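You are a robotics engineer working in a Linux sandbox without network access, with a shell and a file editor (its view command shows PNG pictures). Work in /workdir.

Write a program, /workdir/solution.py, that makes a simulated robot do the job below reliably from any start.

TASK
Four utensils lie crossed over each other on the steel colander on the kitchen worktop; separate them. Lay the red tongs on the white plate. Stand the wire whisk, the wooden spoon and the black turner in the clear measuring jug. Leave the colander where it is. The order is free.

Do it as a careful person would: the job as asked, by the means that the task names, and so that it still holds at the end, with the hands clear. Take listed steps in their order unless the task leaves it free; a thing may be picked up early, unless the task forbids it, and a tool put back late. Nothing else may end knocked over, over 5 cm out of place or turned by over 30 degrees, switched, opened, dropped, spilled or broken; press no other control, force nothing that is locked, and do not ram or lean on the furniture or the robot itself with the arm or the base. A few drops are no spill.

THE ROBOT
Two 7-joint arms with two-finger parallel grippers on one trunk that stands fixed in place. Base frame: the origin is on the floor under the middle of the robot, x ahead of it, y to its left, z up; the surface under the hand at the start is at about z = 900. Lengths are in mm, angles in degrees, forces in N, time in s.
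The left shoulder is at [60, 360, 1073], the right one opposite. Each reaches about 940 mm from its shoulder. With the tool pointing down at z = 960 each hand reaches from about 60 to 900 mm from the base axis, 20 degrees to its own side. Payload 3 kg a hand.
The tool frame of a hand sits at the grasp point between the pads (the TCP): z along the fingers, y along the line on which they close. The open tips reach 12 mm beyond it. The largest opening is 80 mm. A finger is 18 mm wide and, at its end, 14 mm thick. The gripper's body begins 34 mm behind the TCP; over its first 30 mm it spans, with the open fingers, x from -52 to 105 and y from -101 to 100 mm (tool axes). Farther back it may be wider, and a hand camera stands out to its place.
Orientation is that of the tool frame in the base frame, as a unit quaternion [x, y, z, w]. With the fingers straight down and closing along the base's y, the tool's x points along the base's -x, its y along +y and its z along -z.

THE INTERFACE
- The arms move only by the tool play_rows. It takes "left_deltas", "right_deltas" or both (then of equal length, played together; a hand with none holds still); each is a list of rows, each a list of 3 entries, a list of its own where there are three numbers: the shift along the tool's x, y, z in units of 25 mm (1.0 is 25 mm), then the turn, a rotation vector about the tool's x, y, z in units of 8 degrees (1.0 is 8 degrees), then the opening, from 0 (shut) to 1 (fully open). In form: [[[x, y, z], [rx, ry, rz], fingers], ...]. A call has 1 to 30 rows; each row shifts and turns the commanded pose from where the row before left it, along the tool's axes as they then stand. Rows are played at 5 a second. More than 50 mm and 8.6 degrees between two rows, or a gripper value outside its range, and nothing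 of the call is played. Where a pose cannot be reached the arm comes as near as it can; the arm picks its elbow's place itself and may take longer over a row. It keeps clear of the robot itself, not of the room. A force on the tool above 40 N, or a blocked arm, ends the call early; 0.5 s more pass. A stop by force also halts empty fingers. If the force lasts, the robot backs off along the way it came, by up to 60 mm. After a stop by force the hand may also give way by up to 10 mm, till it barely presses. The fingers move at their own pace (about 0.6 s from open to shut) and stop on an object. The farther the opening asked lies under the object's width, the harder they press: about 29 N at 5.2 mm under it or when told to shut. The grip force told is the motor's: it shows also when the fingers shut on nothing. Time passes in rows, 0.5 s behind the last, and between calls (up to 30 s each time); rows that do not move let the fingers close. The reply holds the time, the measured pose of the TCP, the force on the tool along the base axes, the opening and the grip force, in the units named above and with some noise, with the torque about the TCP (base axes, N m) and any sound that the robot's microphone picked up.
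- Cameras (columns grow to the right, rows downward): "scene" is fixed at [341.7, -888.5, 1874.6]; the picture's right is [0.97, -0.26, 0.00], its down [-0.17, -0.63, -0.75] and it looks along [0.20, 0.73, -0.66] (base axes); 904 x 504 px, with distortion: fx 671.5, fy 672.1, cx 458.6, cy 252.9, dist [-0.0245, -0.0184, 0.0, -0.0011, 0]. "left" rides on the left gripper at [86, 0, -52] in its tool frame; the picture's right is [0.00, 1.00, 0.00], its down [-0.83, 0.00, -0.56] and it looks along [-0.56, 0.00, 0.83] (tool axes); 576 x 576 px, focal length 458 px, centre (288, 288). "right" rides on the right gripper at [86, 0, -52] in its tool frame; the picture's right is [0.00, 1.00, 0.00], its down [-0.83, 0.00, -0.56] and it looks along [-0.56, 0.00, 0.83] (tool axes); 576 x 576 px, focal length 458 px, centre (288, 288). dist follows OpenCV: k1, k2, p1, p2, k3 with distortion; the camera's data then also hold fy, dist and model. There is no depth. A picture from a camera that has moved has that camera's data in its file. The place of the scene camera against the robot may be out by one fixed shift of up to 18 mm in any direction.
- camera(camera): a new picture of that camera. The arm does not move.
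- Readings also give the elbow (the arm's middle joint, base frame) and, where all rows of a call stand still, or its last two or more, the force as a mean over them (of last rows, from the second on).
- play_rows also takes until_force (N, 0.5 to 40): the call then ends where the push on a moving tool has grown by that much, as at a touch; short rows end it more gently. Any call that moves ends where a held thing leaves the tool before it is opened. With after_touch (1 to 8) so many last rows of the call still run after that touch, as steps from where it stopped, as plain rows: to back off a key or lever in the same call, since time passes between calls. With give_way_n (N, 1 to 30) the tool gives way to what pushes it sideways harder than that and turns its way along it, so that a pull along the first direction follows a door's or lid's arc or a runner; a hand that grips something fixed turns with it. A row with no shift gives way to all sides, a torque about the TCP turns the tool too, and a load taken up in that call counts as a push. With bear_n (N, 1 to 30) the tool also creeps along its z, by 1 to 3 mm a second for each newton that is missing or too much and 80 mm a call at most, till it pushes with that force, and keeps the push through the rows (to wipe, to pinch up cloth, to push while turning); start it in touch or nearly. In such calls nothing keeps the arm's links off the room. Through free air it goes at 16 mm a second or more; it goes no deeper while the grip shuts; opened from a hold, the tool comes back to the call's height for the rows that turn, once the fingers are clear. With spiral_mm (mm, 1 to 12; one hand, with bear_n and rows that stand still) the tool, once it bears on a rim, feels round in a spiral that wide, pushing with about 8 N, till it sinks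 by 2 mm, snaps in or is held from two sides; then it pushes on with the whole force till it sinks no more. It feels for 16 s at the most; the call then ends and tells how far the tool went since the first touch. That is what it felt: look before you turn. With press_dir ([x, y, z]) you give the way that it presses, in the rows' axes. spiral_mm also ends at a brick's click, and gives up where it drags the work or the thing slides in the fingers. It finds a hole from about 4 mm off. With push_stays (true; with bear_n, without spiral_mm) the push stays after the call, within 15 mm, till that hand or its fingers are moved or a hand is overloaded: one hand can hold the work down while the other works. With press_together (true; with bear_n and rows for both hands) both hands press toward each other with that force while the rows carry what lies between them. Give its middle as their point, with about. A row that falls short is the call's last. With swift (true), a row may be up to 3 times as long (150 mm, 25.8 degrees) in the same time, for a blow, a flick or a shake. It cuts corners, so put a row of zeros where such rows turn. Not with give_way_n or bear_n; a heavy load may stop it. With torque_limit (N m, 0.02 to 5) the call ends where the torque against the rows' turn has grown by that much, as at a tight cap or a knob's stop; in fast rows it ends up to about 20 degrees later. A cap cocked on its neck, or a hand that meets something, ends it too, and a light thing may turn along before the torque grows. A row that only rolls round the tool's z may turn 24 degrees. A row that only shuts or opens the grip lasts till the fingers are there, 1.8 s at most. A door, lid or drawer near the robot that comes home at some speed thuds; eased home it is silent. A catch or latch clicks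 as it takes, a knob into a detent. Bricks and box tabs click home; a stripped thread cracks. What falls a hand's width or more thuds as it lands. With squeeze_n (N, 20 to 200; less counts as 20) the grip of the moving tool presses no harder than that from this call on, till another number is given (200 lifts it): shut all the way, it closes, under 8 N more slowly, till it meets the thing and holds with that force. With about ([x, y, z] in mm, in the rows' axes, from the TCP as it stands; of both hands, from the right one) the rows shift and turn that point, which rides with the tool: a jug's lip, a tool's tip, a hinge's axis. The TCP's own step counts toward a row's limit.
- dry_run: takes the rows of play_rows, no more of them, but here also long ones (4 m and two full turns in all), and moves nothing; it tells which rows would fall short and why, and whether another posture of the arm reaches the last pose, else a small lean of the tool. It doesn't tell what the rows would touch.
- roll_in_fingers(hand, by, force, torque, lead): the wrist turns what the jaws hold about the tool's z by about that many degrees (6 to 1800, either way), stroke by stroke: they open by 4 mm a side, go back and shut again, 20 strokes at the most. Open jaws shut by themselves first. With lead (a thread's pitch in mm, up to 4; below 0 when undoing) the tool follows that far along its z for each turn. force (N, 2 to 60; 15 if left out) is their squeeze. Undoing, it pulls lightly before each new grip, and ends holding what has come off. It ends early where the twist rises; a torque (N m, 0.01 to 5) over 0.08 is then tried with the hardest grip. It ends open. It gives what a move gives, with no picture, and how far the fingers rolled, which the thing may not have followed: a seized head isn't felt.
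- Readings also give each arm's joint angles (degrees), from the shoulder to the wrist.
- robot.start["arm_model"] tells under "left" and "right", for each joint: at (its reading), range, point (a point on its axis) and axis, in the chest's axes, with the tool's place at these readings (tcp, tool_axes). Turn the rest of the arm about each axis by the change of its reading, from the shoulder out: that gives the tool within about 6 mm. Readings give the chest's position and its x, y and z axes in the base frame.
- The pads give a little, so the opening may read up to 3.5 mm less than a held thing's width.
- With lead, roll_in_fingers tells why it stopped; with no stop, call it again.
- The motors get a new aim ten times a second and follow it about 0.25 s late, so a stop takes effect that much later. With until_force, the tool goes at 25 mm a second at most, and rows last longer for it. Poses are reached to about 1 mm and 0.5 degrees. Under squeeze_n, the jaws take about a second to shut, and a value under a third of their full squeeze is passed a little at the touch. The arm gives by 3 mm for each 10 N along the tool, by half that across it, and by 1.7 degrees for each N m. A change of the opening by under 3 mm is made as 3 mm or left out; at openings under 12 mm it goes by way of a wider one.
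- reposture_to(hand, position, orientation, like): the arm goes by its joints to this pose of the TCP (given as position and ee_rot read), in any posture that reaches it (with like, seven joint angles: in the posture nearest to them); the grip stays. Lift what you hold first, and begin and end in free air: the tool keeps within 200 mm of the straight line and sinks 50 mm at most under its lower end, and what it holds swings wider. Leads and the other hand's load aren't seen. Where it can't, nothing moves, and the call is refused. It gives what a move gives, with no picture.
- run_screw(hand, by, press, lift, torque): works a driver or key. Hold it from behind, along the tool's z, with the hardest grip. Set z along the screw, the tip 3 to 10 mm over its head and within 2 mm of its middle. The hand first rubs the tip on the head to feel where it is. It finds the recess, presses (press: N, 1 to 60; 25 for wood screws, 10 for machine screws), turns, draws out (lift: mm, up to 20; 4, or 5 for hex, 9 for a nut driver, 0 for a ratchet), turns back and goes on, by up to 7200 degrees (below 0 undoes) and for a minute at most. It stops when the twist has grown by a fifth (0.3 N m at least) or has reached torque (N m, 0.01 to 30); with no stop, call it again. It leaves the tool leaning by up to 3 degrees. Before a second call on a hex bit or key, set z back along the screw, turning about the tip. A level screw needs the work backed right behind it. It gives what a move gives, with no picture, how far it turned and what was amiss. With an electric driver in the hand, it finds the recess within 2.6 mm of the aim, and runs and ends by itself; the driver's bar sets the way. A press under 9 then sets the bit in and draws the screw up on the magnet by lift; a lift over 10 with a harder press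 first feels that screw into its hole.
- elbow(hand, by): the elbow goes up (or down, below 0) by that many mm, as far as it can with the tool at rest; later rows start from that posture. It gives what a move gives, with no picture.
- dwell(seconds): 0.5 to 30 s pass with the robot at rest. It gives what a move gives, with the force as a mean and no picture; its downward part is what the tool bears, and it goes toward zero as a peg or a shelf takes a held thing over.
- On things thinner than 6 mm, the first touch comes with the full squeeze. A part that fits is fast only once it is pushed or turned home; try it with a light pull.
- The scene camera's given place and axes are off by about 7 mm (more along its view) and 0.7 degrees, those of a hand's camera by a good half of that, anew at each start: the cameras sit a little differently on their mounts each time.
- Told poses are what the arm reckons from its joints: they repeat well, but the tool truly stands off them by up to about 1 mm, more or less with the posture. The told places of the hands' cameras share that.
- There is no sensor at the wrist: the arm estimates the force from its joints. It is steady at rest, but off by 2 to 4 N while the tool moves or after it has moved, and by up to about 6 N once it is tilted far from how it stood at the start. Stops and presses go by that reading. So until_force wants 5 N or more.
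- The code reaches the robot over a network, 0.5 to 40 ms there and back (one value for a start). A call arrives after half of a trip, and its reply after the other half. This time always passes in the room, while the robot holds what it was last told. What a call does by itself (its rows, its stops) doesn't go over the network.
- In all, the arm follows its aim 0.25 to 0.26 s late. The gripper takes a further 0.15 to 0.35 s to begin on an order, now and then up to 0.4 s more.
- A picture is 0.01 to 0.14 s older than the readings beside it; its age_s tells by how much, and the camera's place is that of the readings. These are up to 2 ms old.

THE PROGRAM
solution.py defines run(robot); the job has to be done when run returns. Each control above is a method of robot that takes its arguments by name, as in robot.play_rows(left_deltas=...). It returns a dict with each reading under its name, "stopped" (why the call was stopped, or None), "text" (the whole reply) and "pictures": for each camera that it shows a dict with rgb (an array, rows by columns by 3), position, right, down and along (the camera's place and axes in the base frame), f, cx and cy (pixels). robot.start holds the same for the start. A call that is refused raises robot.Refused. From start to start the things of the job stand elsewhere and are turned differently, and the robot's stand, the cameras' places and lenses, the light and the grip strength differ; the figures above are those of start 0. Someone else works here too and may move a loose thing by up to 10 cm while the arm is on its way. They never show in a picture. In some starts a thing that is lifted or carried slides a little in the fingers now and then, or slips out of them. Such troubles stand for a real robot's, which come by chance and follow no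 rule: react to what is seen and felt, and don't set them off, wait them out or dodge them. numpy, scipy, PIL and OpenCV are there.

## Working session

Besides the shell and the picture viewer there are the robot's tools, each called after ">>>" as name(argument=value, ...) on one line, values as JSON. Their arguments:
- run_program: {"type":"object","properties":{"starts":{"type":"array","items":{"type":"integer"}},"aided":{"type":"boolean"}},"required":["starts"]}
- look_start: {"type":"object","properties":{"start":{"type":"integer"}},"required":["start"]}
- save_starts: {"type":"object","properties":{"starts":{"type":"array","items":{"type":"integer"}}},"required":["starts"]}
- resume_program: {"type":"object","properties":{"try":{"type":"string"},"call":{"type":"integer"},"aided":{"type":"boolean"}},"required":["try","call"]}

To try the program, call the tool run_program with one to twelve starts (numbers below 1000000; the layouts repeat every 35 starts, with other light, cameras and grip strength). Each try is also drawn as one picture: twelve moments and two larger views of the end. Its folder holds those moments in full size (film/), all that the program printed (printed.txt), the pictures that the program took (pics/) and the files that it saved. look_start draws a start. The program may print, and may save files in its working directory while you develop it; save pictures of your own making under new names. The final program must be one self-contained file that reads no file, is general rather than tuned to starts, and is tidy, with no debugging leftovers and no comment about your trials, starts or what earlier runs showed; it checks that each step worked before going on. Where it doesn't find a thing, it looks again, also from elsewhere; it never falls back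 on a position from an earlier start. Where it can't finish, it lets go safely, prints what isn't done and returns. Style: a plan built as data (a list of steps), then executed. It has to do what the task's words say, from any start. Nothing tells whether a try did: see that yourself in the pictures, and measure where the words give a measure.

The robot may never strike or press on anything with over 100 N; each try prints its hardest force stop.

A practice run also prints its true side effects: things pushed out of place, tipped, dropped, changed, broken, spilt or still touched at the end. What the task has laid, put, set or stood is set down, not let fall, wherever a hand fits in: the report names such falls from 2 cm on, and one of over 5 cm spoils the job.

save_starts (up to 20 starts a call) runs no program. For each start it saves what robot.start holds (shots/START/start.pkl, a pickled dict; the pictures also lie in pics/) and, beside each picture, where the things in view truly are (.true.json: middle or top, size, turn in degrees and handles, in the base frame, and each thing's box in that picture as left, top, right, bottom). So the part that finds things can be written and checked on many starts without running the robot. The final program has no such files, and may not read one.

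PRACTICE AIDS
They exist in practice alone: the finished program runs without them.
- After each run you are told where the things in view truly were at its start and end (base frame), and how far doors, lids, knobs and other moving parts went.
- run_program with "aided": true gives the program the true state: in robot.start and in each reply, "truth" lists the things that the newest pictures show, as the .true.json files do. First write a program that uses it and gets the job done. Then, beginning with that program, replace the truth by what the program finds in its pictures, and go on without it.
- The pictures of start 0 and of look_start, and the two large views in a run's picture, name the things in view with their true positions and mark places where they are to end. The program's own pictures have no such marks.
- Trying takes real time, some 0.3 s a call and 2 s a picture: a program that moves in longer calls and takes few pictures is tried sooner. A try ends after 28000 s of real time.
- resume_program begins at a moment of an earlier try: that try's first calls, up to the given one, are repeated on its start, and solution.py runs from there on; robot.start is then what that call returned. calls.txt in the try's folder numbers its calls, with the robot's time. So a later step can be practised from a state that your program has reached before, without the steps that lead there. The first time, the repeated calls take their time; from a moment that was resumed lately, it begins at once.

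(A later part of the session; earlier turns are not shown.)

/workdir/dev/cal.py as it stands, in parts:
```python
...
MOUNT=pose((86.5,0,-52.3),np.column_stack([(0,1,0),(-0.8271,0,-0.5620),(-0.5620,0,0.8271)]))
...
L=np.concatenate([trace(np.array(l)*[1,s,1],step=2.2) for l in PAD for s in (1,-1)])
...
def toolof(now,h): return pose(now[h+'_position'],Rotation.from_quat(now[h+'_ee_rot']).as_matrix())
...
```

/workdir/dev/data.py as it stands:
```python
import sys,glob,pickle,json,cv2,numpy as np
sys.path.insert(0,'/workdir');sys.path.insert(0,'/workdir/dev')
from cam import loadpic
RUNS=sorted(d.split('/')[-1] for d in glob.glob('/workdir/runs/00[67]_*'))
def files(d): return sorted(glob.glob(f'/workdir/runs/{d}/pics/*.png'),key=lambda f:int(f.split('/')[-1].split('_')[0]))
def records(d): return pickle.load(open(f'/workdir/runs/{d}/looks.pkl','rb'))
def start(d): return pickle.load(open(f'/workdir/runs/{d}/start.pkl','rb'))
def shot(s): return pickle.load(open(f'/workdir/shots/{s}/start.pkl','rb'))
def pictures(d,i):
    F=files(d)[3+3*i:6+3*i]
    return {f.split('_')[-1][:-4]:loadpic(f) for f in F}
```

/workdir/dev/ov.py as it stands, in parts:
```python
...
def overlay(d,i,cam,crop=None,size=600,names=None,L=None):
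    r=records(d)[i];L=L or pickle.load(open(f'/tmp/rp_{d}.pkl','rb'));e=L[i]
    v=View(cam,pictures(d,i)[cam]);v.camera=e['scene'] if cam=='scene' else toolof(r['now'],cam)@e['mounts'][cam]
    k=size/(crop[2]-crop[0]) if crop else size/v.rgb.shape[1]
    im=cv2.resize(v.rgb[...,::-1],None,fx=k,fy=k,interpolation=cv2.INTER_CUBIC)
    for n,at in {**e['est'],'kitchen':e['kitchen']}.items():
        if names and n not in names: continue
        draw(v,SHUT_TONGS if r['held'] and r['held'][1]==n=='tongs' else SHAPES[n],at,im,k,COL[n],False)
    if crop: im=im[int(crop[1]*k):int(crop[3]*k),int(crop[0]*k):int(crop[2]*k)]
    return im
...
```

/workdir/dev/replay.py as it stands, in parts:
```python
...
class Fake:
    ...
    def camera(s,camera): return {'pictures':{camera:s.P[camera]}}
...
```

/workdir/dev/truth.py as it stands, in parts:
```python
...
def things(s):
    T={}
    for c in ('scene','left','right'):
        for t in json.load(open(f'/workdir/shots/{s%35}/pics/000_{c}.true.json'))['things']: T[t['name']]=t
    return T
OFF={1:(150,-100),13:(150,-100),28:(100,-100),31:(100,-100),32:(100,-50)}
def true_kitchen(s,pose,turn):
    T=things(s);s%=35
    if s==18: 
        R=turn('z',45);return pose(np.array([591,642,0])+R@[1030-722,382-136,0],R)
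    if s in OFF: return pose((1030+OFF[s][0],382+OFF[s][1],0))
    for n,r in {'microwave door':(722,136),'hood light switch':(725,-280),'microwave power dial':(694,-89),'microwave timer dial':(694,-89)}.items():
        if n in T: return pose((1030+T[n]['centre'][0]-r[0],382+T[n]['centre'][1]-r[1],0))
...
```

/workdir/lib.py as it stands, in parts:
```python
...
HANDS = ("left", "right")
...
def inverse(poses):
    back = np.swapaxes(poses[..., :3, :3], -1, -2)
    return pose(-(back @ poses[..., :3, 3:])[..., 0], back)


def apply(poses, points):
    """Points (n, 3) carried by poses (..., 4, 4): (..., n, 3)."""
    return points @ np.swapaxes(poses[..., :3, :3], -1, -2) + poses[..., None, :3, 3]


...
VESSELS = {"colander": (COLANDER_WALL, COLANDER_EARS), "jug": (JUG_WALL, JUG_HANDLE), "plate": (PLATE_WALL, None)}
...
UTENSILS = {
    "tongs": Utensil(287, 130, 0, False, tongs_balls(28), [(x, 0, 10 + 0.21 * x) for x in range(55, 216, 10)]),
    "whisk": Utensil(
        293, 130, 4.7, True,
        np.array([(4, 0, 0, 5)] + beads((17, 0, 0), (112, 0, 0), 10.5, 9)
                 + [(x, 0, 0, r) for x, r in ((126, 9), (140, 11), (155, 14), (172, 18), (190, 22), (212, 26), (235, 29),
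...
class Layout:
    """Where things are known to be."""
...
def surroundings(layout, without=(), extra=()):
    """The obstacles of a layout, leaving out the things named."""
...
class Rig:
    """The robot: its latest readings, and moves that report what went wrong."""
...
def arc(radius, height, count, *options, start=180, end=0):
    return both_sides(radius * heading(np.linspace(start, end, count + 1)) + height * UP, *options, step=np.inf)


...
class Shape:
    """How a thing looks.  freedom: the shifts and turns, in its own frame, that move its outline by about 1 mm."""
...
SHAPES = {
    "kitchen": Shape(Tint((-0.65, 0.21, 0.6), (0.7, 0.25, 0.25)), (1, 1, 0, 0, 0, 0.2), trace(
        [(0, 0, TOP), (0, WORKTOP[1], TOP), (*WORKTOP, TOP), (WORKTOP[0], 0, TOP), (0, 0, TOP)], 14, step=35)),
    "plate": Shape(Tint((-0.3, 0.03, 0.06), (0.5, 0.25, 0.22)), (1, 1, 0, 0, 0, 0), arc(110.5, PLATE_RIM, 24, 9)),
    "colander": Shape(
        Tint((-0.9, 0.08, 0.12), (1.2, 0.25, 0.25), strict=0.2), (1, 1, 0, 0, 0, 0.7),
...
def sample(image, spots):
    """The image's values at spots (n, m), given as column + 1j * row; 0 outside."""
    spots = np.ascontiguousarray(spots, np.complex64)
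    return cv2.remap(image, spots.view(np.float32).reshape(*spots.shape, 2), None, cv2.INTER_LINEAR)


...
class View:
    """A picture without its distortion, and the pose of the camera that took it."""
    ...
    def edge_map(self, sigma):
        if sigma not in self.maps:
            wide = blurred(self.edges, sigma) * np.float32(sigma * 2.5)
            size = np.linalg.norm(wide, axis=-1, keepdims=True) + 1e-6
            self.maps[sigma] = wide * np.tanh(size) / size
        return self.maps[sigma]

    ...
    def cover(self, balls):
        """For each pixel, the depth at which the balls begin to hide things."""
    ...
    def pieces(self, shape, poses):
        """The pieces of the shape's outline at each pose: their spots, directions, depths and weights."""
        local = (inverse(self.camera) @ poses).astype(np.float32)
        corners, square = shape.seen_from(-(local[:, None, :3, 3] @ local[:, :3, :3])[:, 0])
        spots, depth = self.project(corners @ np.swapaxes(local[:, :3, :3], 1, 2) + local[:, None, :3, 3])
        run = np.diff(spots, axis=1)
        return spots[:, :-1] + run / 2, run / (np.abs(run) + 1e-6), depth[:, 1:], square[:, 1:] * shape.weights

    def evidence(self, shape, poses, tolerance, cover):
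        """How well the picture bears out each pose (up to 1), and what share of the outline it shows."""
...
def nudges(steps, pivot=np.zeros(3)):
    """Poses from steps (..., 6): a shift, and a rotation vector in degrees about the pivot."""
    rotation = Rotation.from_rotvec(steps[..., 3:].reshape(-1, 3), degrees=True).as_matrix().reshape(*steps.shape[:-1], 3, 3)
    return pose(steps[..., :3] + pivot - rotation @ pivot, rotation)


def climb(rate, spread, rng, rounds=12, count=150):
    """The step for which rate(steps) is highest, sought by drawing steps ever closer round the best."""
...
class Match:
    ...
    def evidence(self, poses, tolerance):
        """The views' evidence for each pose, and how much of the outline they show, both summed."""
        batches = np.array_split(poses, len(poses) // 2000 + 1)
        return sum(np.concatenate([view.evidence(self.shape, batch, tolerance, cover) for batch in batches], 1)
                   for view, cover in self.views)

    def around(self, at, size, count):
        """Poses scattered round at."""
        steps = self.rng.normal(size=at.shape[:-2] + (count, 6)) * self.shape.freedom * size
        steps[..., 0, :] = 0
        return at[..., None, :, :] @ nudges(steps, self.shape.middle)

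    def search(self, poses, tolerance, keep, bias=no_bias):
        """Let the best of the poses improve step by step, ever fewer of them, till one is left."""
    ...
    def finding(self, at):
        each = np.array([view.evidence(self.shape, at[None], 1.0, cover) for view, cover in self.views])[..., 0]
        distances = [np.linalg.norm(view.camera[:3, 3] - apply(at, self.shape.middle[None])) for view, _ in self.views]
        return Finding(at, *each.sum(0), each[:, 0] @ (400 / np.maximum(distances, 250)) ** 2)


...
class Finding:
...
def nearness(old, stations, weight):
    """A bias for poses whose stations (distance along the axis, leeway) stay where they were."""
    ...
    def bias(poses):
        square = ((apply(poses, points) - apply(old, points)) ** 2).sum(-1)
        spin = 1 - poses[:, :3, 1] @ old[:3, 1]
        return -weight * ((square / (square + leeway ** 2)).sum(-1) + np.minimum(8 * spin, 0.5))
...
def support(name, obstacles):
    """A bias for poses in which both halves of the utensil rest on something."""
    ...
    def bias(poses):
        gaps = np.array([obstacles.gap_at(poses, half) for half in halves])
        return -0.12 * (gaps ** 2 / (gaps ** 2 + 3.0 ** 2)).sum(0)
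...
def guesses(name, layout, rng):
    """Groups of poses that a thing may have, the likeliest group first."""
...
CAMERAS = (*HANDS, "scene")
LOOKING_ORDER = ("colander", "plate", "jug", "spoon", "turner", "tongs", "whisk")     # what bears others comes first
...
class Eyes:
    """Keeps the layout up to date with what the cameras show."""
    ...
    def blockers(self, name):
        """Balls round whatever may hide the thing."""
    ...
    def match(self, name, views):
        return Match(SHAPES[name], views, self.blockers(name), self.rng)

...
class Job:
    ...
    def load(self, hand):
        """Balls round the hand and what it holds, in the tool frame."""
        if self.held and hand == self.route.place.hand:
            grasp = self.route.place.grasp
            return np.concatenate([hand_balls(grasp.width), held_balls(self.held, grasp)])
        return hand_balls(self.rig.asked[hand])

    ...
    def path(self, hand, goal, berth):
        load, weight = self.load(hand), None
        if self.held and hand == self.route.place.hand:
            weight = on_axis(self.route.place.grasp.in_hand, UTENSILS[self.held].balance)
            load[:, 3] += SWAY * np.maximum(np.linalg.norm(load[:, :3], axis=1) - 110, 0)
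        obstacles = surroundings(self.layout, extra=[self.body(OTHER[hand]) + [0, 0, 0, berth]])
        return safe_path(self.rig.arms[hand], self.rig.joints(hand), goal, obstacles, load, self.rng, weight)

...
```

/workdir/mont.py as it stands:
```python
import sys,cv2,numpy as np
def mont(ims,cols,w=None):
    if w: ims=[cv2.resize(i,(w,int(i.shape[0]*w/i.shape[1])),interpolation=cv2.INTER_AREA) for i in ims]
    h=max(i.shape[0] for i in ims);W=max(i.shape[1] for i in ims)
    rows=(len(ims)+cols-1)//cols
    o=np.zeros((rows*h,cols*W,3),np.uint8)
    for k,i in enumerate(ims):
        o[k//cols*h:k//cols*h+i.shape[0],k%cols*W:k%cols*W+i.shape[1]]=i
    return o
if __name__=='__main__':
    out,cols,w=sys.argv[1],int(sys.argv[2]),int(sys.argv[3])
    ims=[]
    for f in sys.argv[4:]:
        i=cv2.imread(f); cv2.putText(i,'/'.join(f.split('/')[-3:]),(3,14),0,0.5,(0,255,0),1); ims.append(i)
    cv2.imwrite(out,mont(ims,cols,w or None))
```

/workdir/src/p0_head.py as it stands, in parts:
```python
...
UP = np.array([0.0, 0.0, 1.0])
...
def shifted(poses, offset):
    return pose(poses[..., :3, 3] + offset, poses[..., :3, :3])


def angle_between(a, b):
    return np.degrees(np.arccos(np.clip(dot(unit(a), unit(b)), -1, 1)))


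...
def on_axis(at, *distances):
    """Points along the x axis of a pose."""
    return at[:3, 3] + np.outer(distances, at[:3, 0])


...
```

View /workdir/v/ov.png

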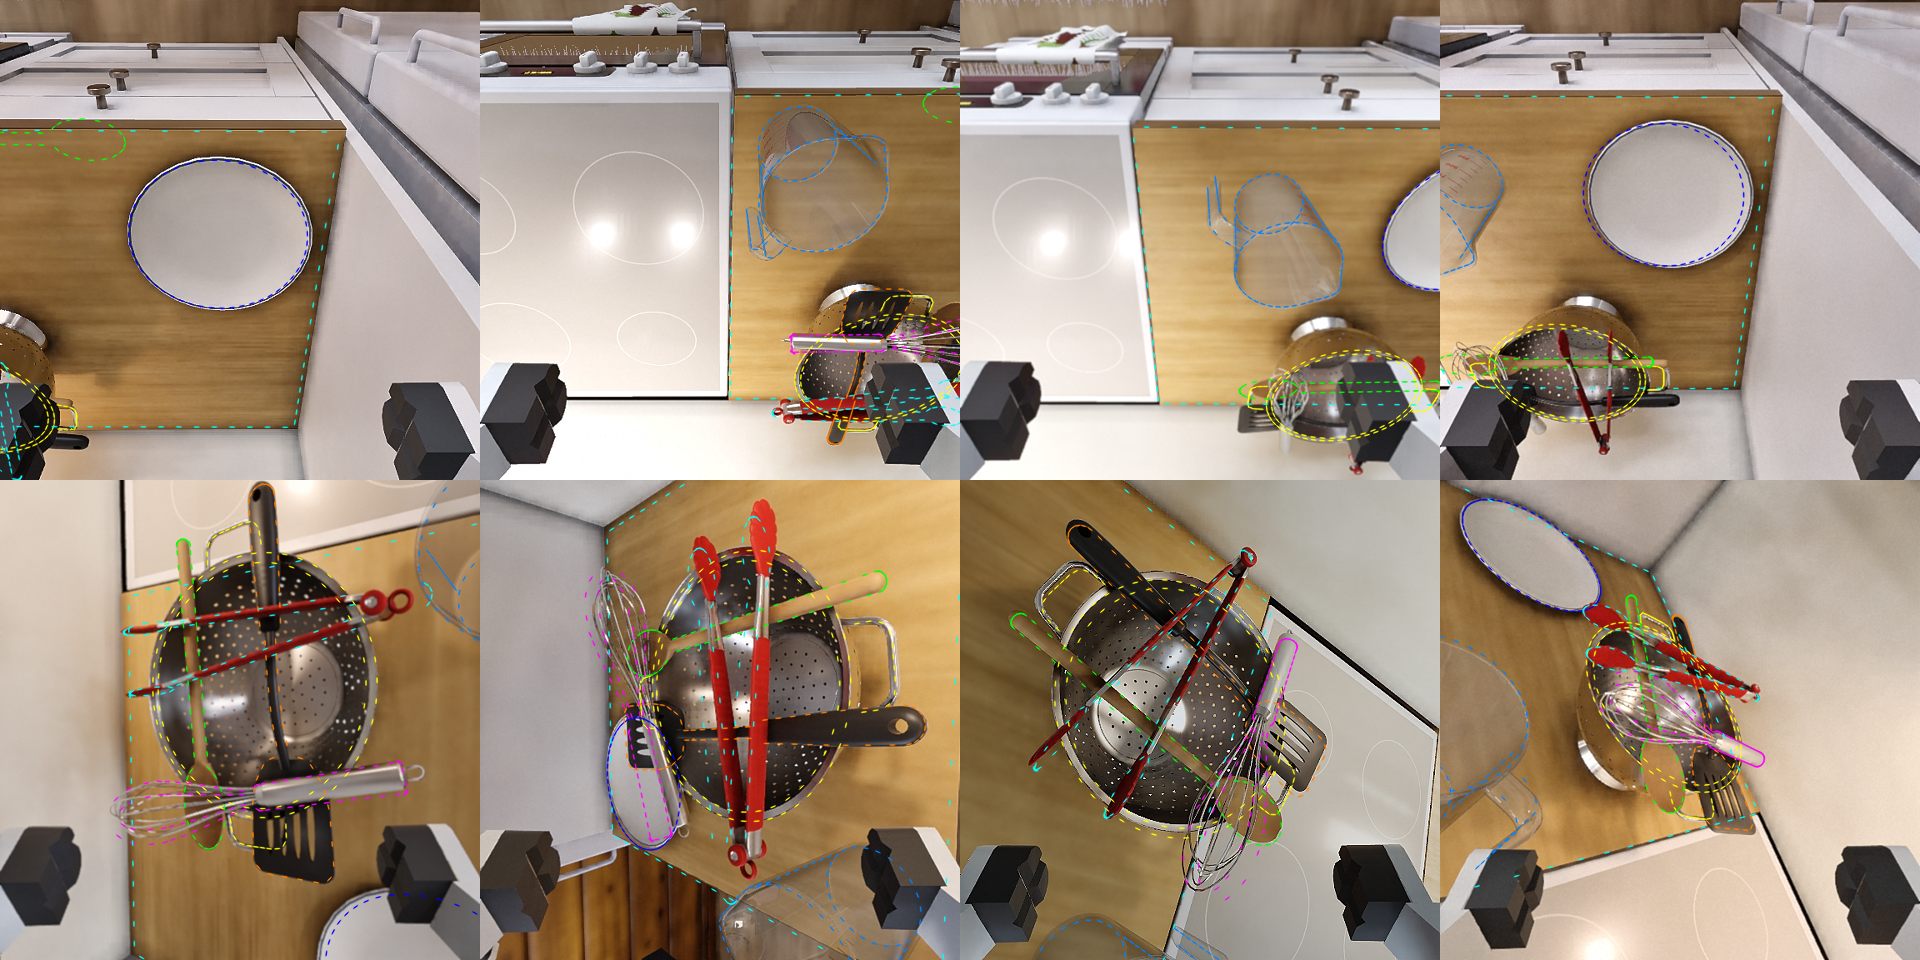

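```bash
cd /workdir && export OMP_NUM_THREADS=1 OPENBLAS_NUM_THREADS=1 && cat > dev/refmount.py <<'E'
# reference mounts from truth
import sys;sys.path.insert(0,'/workdir/dev')
from cal import *
import lib
np.set_printoptions(precision=2,suppress=True,linewidth=200)
PIV=apply(inverse(MOUNT),np.array([[0,0,4.]]))[0]
def ref(d):
    R=records(d);rob=type('R',(),{'start':start(d)});rig=Rig(rob);lay=Layout();eyes=Eyes(rig,lay);out={};txt=d
    for h in HANDS:
        M=[];last=None
        for i,r in enumerate(R):
            tool=toolof(r['now'],h)
            if last is not None and np.abs(tool-last).max()<1: continue
            last=tool;v=View(h,pictures(d,i)[h]);v.camera=tool@rig.mounts[h];rig.now=r['now'];lay.things=dict(r['truth'])
            for n in VESSELS:
                m=eyes.match(n,[v])
                if m.evidence(lay.things[n][None],3)[1]>0.25: M.append((m,v,lay.things[n]))
        rng=np.random.default_rng(0);e=np.zeros(6)
        def rate(st,tol):
            N=nudges(e+st,PIV);return sum(m.evidence(v.camera@inverse(v.camera@N)@at,tol)[0] for m,v,at in M)/len(M)
        for tol in (5,2.5,1): e=e+climb(lambda st:rate(st,tol),np.array([0,0,0,.12,.12,.12])*tol,rng,8,80)
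        out[h]=rig.mounts[h]@nudges(e,PIV);pad=(inverse(MOUNT)@rig.mounts[h])[:3,3]
        txt+=f' | {h} n{len(M)} pad{pad.round(1)} tilt{e[3:]} {rate(-e[None],1)[0]:.2f}>{rate(0*e[None],1)[0]:.2f}'
    print(txt,flush=True);return out
if __name__=='__main__':
    cv2.setNumThreads(1)
    from multiprocessing import Pool
    with Pool(2) as p: pickle.dump(dict(zip(RUNS,p.map(ref,RUNS,1))),open('/workdir/dev/refmounts.pkl','wb'))
E
time python3 dev/refmount.py
```

```text
006_start14 | left n17 pad[ 2.3 -1.4  3.9] tilt[-0.11  0.64  0.3 ] 0.23>0.31 | right n27 pad[ 3.2 -1.2 -0.6] tilt[-0.1   0.33  0.16] 0.26>0.28
006_start1 | left n23 pad[-0.9 -1.2  3.4] tilt[ 0.04 -0.18 -0.04] 0.30>0.31 | right n43 pad[-1.3  4.3  3.5] tilt[-0.25  0.19 -0.23] 0.22>0.23
006_start2 | left n14 pad[ 4.6 -3.  10.1] tilt[-0.13  0.44  0.04] 0.37>0.42 | right n45 pad[ 0.7 -1.3  8.2] tilt[ 0.08 -0.27 -0.36] 0.34>0.36
006_start34 | left n16 pad[2.9 3.  1.3] tilt[-0.09  0.3   0.27] 0.29>0.32 | right n37 pad[2.5 2.9 3.7] tilt[-0.15 -0.22  0.81] 0.26>0.28
007_start35 | left n22 pad[ 2.5  0.1 -0.2] tilt[-0.1   0.    0.76] 0.29>0.30 | right n23 pad[-3.6  2.5 -4. ] tilt[-0.04  0.14  0.67] 0.27>0.29
007_start36 | left n15 pad[1.2 0.3 0.3] tilt[-0.62 -0.13 -0.07] 0.25>0.34 | right n21 pad[-0.5  2.4  1. ] tilt[ 0.13  0.25 -0.31] 0.27>0.28
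007_start37 | left n13 pad[-0.6  0.8  0.4] tilt[-0.23  0.14  0.27] 0.31>0.32 | right n26 pad[-0.8 -1.4 -2.5] tilt[ 0.13  0.23 -0.02] 0.26>0.27
007_start38 | left n18 pad[0.6 0.4 3.5] tilt[-0.5  -0.69  0.45] 0.22>0.29 | right n24 pad[-0.3  0.9  9.5] tilt[ 0.1  -0.27  0.57] 0.29>0.30
007_start39 | left n21 pad[-3.6  0.7 -7.4] tilt[-0.32 -0.21  0.15] 0.25>0.27 | right n24 pad[ 1.3 -0.8  2.7] tilt[-0.08 -0.19 -0.12] 0.34>0.35
007_start44 | left n21 pad[ 1.7 -0.5  0.3] tilt[-0.1  -0.23  0.53] 0.30>0.32 | right n23 pad[-1.  -0.9 -1.1] tilt[ 0.15 -0.15  0.62] 0.26>0.27
007_start50 | left n12 pad[ 2.2  1.9 -0.4] tilt[0.15 0.   0.29] 0.32>0.34 | right n25 pad[2.7 5.  0.6] tilt[-0.74  0.35 -0.17] 0.19>0.27
007_start53 | left n36 pad[ 2.5 -2.8 -1.9] tilt[-0.24  0.2   0.29] 0.30>0.32 | right n22 pad[-2.7 -2.8  0.3] tilt[0.53 0.36 0.93] 0.17>0.34
007_start57 | left n14 pad[-1.2 -3.7  6. ] tilt[-0.32 -0.05  0.13] 0.36>0.38 | right n28 pad[ 3.1 -0.9  1.1] tilt[-0.41 -0.11  0.18] 0.25>0.27
007_start62 | left n19 pad[-2.1  2.1 -4.2] tilt[ 0.05  0.08 -0.05] 0.30>0.30 | right n27 pad[0.7 5.2 0.5] tilt[-0.67  0.01 -0.17] 0.29>0.34
real	1m11.909s
user	2m9.406s
sys	0m4.413s
```

```bash
cd /workdir && export OMP_NUM_THREADS=1 OPENBLAS_NUM_THREADS=1 && cat > /tmp/w.py <<'E'
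import sys;sys.path.insert(0,'/workdir/dev')
from ov import *
np.set_printoptions(precision=2,suppress=True,linewidth=200)
d='006_start34';i=2;L=pickle.load(open(f'/tmp/rp_{d}.pkl','rb'));R=records(d);r=R[i];e=L[i]
rig=Rig(type('R',(),{'start':start(d)}));lay=Layout(e['kitchen'],dict(e['est']));eyes=Eyes(rig,lay);rig.now=r['now']
P=pictures(d,i);V=[View(c,P[c]) for c in CAMERAS]
for v in V: v.camera=e['scene'] if v.name=='scene' else rig.tool(v.name)@rig.mounts[v.name]
print([P[c].get('age_s') for c in CAMERAS])
for n in ('tongs','whisk'):
    m=eyes.match(n,V);bias=support(n,surroundings(lay,LOOKING_ORDER[LOOKING_ORDER.index(n):]))
    def show(t,at): print(n,t,np.array([v.evidence(m.shape,at[None],1,c) for v,c in m.views])[...,0].ravel(),bias(at[None]),on_axis(at,0,280).round().ravel(),at[2,1].round(2))
    show('est',e['est'][n]);show('truth',r['truth'][n])
    for k in range(3): show('from truth',m.search(m.around(r['truth'][n],4,600),4,8,bias))
    for k in range(3): show('wide',m.search(next(guesses(n,lay,eyes.rng)),8,200,bias))
E
python3 /tmp/w.py
```

```text
[0.048, 0.024, 0.032]
tongs est [ 0.46  1.   -0.09  1.    0.4   0.92] [-0.21] [ 715. -168. 1074.  993. -141. 1051.] -0.01
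tongs truth [ 0.37  1.    0.45  1.   -0.19  0.89] [-0.08] [ 719. -171. 1053.  997. -142. 1046.] 0.0
tongs from truth [ 0.45  1.    0.7   1.   -0.19  0.91] [-0.02] [ 728. -171. 1057. 1006. -140. 1045.] 0.0
tongs from truth [ 0.45  1.    0.7   1.   -0.19  0.91] [-0.02] [ 728. -171. 1057. 1006. -140. 1045.] 0.0
tongs from truth [ 0.45  1.    0.7   1.   -0.19  0.91] [-0.02] [ 728. -171. 1057. 1006. -140. 1045.] 0.0
tongs wide [ 0.45  1.    0.7   1.   -0.19  0.91] [-0.02] [ 728. -171. 1057. 1006. -140. 1045.] 0.0
tongs wide [ 0.45  1.    0.7   1.   -0.19  0.91] [-0.02] [ 728. -171. 1057. 1006. -140. 1045.] -0.0
tongs wide [ 0.45  1.    0.7   1.   -0.19  0.91] [-0.02] [ 728. -171. 1057. 1006. -140. 1045.] -0.0
whisk est [0.52 1.   0.31 1.   0.6  1.  ] [-0.11] [ 725.  -60. 1056.  995.   13. 1072.] -0.0
whisk truth [0.4  1.   0.33 0.92 0.22 1.  ] [-0.23] [ 726.  -60. 1030.  993.   22. 1057.] 0.0
whisk from truth [0.59 1.   0.4  1.   0.52 1.  ] [-0.] [ 730.  -55. 1035.  999.    9. 1078.] 0.01
whisk from truth [0.59 1.   0.4  1.   0.52 1.  ] [-0.] [ 729.  -55. 1035.  999.    9. 1078.] 0.01
whisk from truth [0.59 1.   0.4  1.   0.52 1.  ] [-0.] [ 730.  -55. 1035.  999.    9. 1078.] 0.01
whisk wide [0.59 1.   0.4  1.   0.52 1.  ] [-0.] [ 729.  -55. 1035.  999.    9. 1078.] 0.03
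whisk wide [0.59 1.   0.4  1.   0.52 1.  ] [-0.] [ 729.  -55. 1035.  999.    9. 1078.] 0.02
whisk wide [0.59 1.   0.4  1.   0.52 1.  ] [-0.] [ 730.  -55. 1035.  999.    9. 1078.] 0.16
```

```bash
cd /workdir && export OMP_NUM_THREADS=1 OPENBLAS_NUM_THREADS=1 && cat > dev/shapefit.py <<'E'
# mean edge response across each outline piece
import sys;sys.path.insert(0,'/workdir/dev')
from cal import *
from truth import true_kitchen
np.set_printoptions(precision=1,suppress=True,linewidth=220)
REF=pickle.load(open('/workdir/dev/refmounts.pkl','rb'));OFF=np.arange(-14,14.1,.5)
def one(d):
    R=records(d);rig=Rig(type('R',(),{'start':start(d)}));lay=Layout(true_kitchen(R[0]['s'],pose,turn));eyes=Eyes(rig,lay);rig.mounts=REF[d];acc={};est={};seen=set()
    for i,r in enumerate(R):
        if r['held']: continue
        rig.now=r['now'];P=pictures(d,i);V=[View(h,P[h]) for h in HANDS];lay.things=dict(r['truth'])
        for v in V: v.camera=rig.tool(v.name)@rig.mounts[v.name]
        for n in ('kitchen',)+LOOKING_ORDER:
            at=lay.kitchen if n=='kitchen' else lay.things[n];m=eyes.match(n,V)
            if n in UTENSILS:
                if min(v.evidence(m.shape,at[None],1,c)[1] for v,c in m.views)<.6 or angle_between(*[at[:3,3]-v.camera[:3,3] for v in V])<30: continue
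                at=m.search(m.around(at,5,1500),4,12,nearness(at,[(0,20),(290,20)],.03))
                if m.finding(at).quality<.35: continue
                lay.things[n]=at
            for v,c in m.views:
                key=(n,v.name,tuple(v.camera[:3,3].round()))
                if key in seen: continue
                seen.add(key)
                s,run,dep,w=(a[0] for a in v.pieces(m.shape,at[None]));w=w*(sample(c,s[None])[0]>dep)*(dep>40)*(dep<(800 if n=='kitchen' else 520))>0
                e=sample(v.edge_map(1.0),s[:,None]-1j*(run*v.focal/dep)[:,None]*OFF);dd=(run*run)[:,None]
                a=acc.setdefault(n,[0,0]);a[0]=a[0]+w[:,None]*(e[...,0]*dd.real+e[...,1]*dd.imag);a[1]=a[1]+w
    return acc
if __name__=='__main__':
    cv2.setNumThreads(1)
    from multiprocessing import Pool
    with Pool(2) as p: A=p.map(one,RUNS,1)
    ims=[]
    for n in ('kitchen',)+LOOKING_ORDER:
        S=sum(a[n][0] for a in A if n in a);W=sum(a[n][1] for a in A if n in a);M=S/np.maximum(W,3)[:,None];sh=SHAPES[n]
        im=cv2.applyColorMap(np.clip(M*330+30,0,255).astype('u1'),cv2.COLORMAP_INFERNO);im=cv2.resize(im,None,fx=3,fy=9,interpolation=0)
        im=np.pad(im,((14,0),(0,66),(0,0)));cv2.putText(im,n,(2,11),0,.4,(255,255,255))
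        for o in (-10,-5,0,5,10): im[14::(1 if o==0 else 3),int((o+14)*6+1)]=(0,255,0)
        for k in range(len(M)):
            if sh.weights[k]>0: c=(sh.centres[k]+sh.centres[k+1])/2;cv2.putText(im,f'{c[0]:.0f} {c[1]:.0f} {np.degrees(sh.angles[k:k+2].mean()):.0f}',(172,22+9*k),0,.28,(255,255,255))
        ims.append(im)
    cv2.imwrite('/workdir/v/ov.png',mont(ims,8))
E
time python3 dev/shapefit.py
```

```text
real	1m16.581s
user	2m23.315s
sys	0m1.799s
```

View /workdir/v/ov.png

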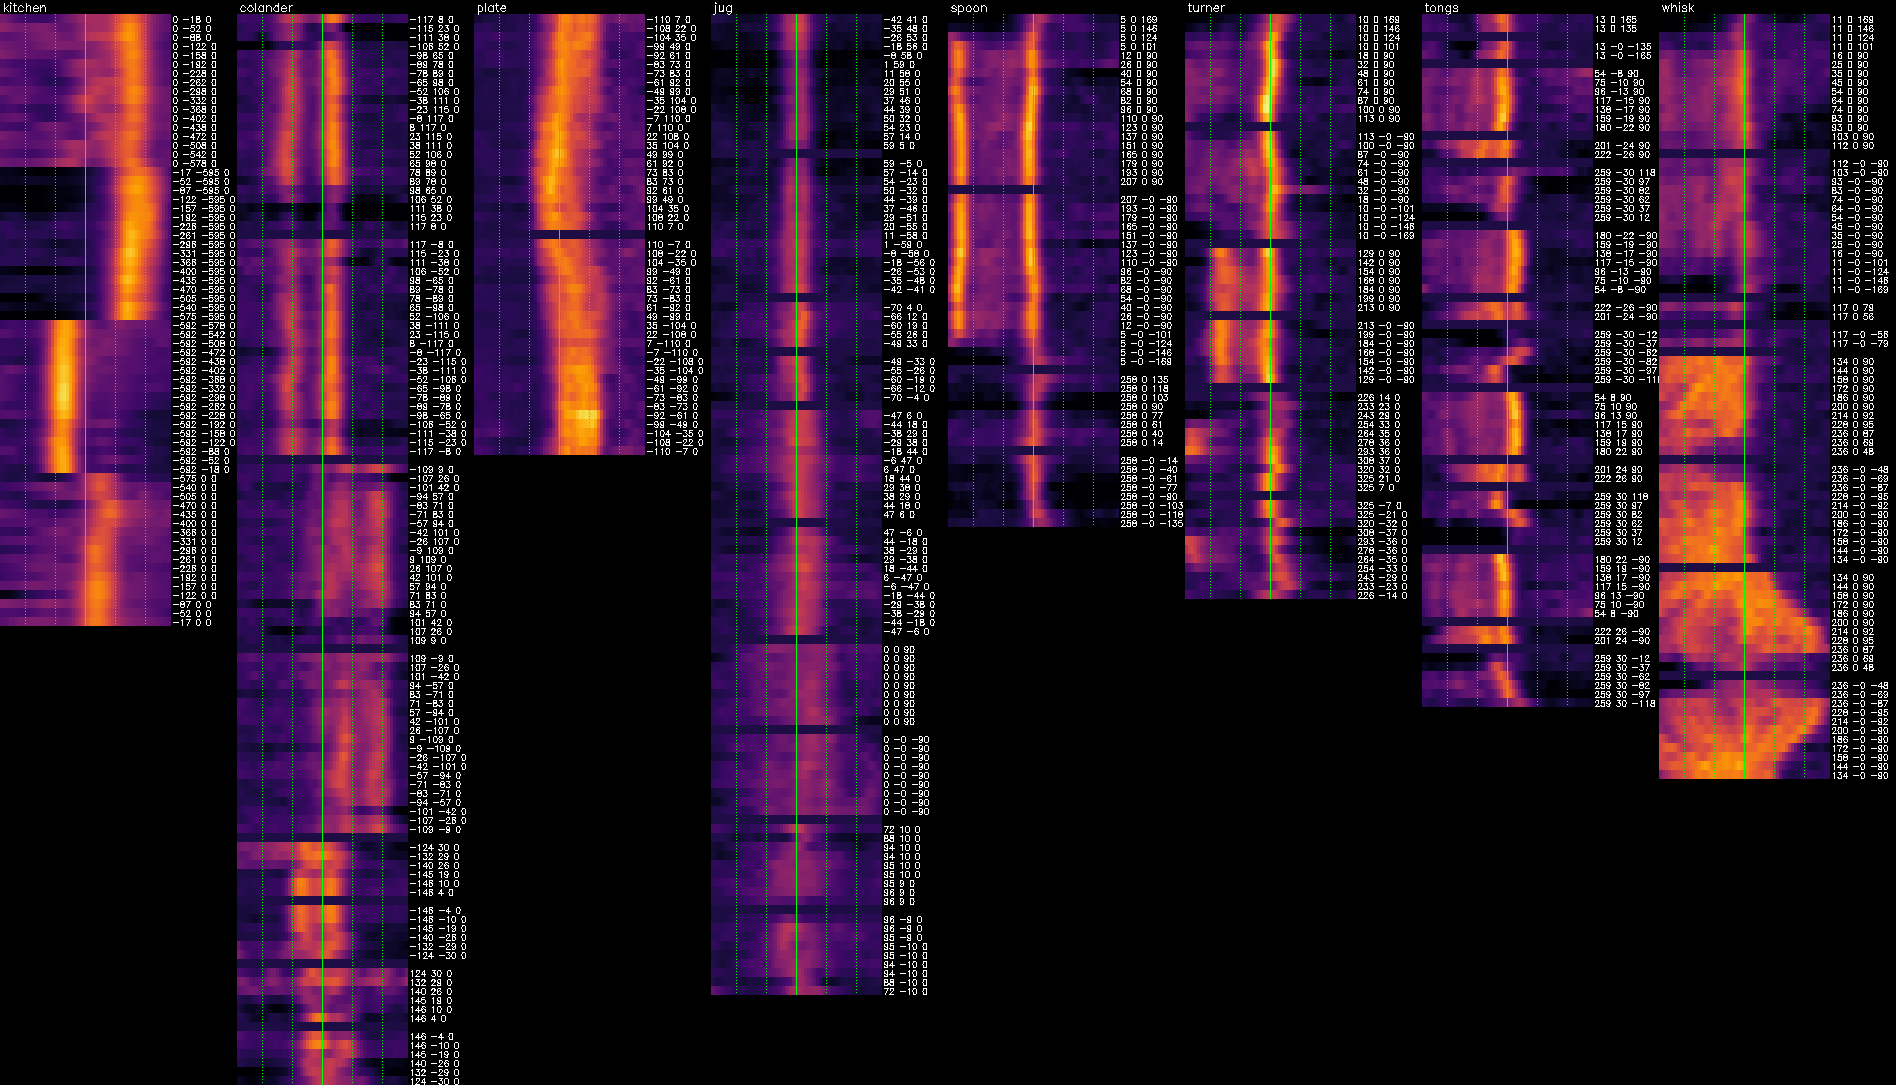

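```bash
cd /workdir && export OMP_NUM_THREADS=1 OPENBLAS_NUM_THREADS=1 && cat > /tmp/w.py <<'E'
import sys;sys.path.insert(0,'/workdir/dev')
from cal import *
REF=pickle.load(open('/workdir/dev/refmounts.pkl','rb'));cv2.setNumThreads(1)
rs=np.arange(106,119.1,1);zs=np.arange(912,931,2);S=np.zeros((2,len(zs),len(rs)));n=0
tint=SHAPES['plate'].tint
for d in RUNS:
    R=records(d);rig=Rig(type('R',(),{'start':start(d)}));lay=Layout();eyes=Eyes(rig,lay);rig.mounts=REF[d];seen=set()
    for i,r in enumerate(R[:14]):
        rig.now=r['now'];lay.things=dict(r['truth']);P=None
        for h in HANDS:
            key=tuple(rig.tool(h)[:3,3].round())
            if key in seen: continue
            seen.add(key);P=P or pictures(d,i);v=View(h,P[h]);v.camera=rig.tool(h)@rig.mounts[h];c=v.cover(eyes.blockers('plate'));at=lay.things['plate']
            if v.evidence(SHAPES['plate'],at[None],1,c)[1]<.5: continue
            n+=1
            for k,reach in enumerate((0,9)):
              for j,rr in enumerate(rs):
                S[k,:,j]+=v.evidence(Shape(tint,(1,1,0,0,0,0),arc(rr,0,24,reach)),shifted(np.tile(at,(len(zs),1,1)),zs[:,None]*UP),1,c)[0]
np.set_printoptions(precision=0,suppress=True,linewidth=200);print(n,rs)
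for k in range(2):
    for z,row in zip(zs,S[k]/n*100): print(z,row)
E
python3 /tmp/w.py
```

```text
83 [106. 107. 108. 109. 110. 111. 112. 113. 114. 115. 116. 117. 118. 119.]
912 [13. 16. 19. 23. 26. 30. 33. 36. 37. 38. 39. 39. 38. 37.]
914 [12. 16. 20. 25. 30. 35. 39. 42. 44. 45. 45. 43. 41. 38.]
916 [11. 15. 21. 28. 35. 42. 47. 51. 52. 52. 50. 46. 42. 38.]
918 [11. 16. 23. 33. 42. 50. 55. 57. 58. 57. 54. 48. 42. 37.]
920 [13. 19. 28. 39. 49. 56. 58. 60. 61. 60. 56. 49. 41. 34.]
922 [18. 25. 34. 44. 52. 57. 59. 60. 60. 58. 53. 46. 38. 31.]
924 [24. 30. 38. 45. 51. 55. 57. 57. 55. 52. 47. 40. 33. 28.]
926 [29. 34. 39. 44. 48. 51. 52. 51. 49. 46. 41. 35. 30. 26.]
928 [32. 35. 39. 42. 44. 45. 46. 45. 43. 39. 35. 31. 27. 24.]
930 [33. 35. 37. 38. 39. 40. 40. 39. 37. 35. 32. 29. 26. 24.]
912 [27. 31. 35. 38. 41. 44. 47. 49. 50. 50. 50. 49. 47. 45.]
914 [29. 33. 37. 42. 46. 49. 52. 54. 56. 56. 55. 54. 51. 47.]
916 [30. 35. 41. 46. 51. 55. 58. 60. 60. 60. 59. 56. 53. 48.]
918 [32. 38. 44. 50. 55. 59. 62. 63. 63. 63. 61. 58. 54. 48.]
920 [35. 41. 48. 54. 59. 62. 63. 64. 64. 64. 61. 57. 53. 47.]
922 [37. 44. 51. 56. 60. 63. 64. 64. 64. 62. 60. 56. 50. 44.]
924 [40. 45. 52. 56. 59. 61. 62. 62. 61. 59. 56. 51. 46. 40.]
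926 [42. 45. 50. 54. 57. 59. 59. 58. 57. 54. 51. 46. 40. 35.]
928 [43. 45. 48. 51. 53. 54. 54. 53. 52. 48. 44. 40. 36. 32.]
930 [42. 44. 45. 47. 48. 49. 48. 47. 45. 42. 39. 36. 31. 26.]
```

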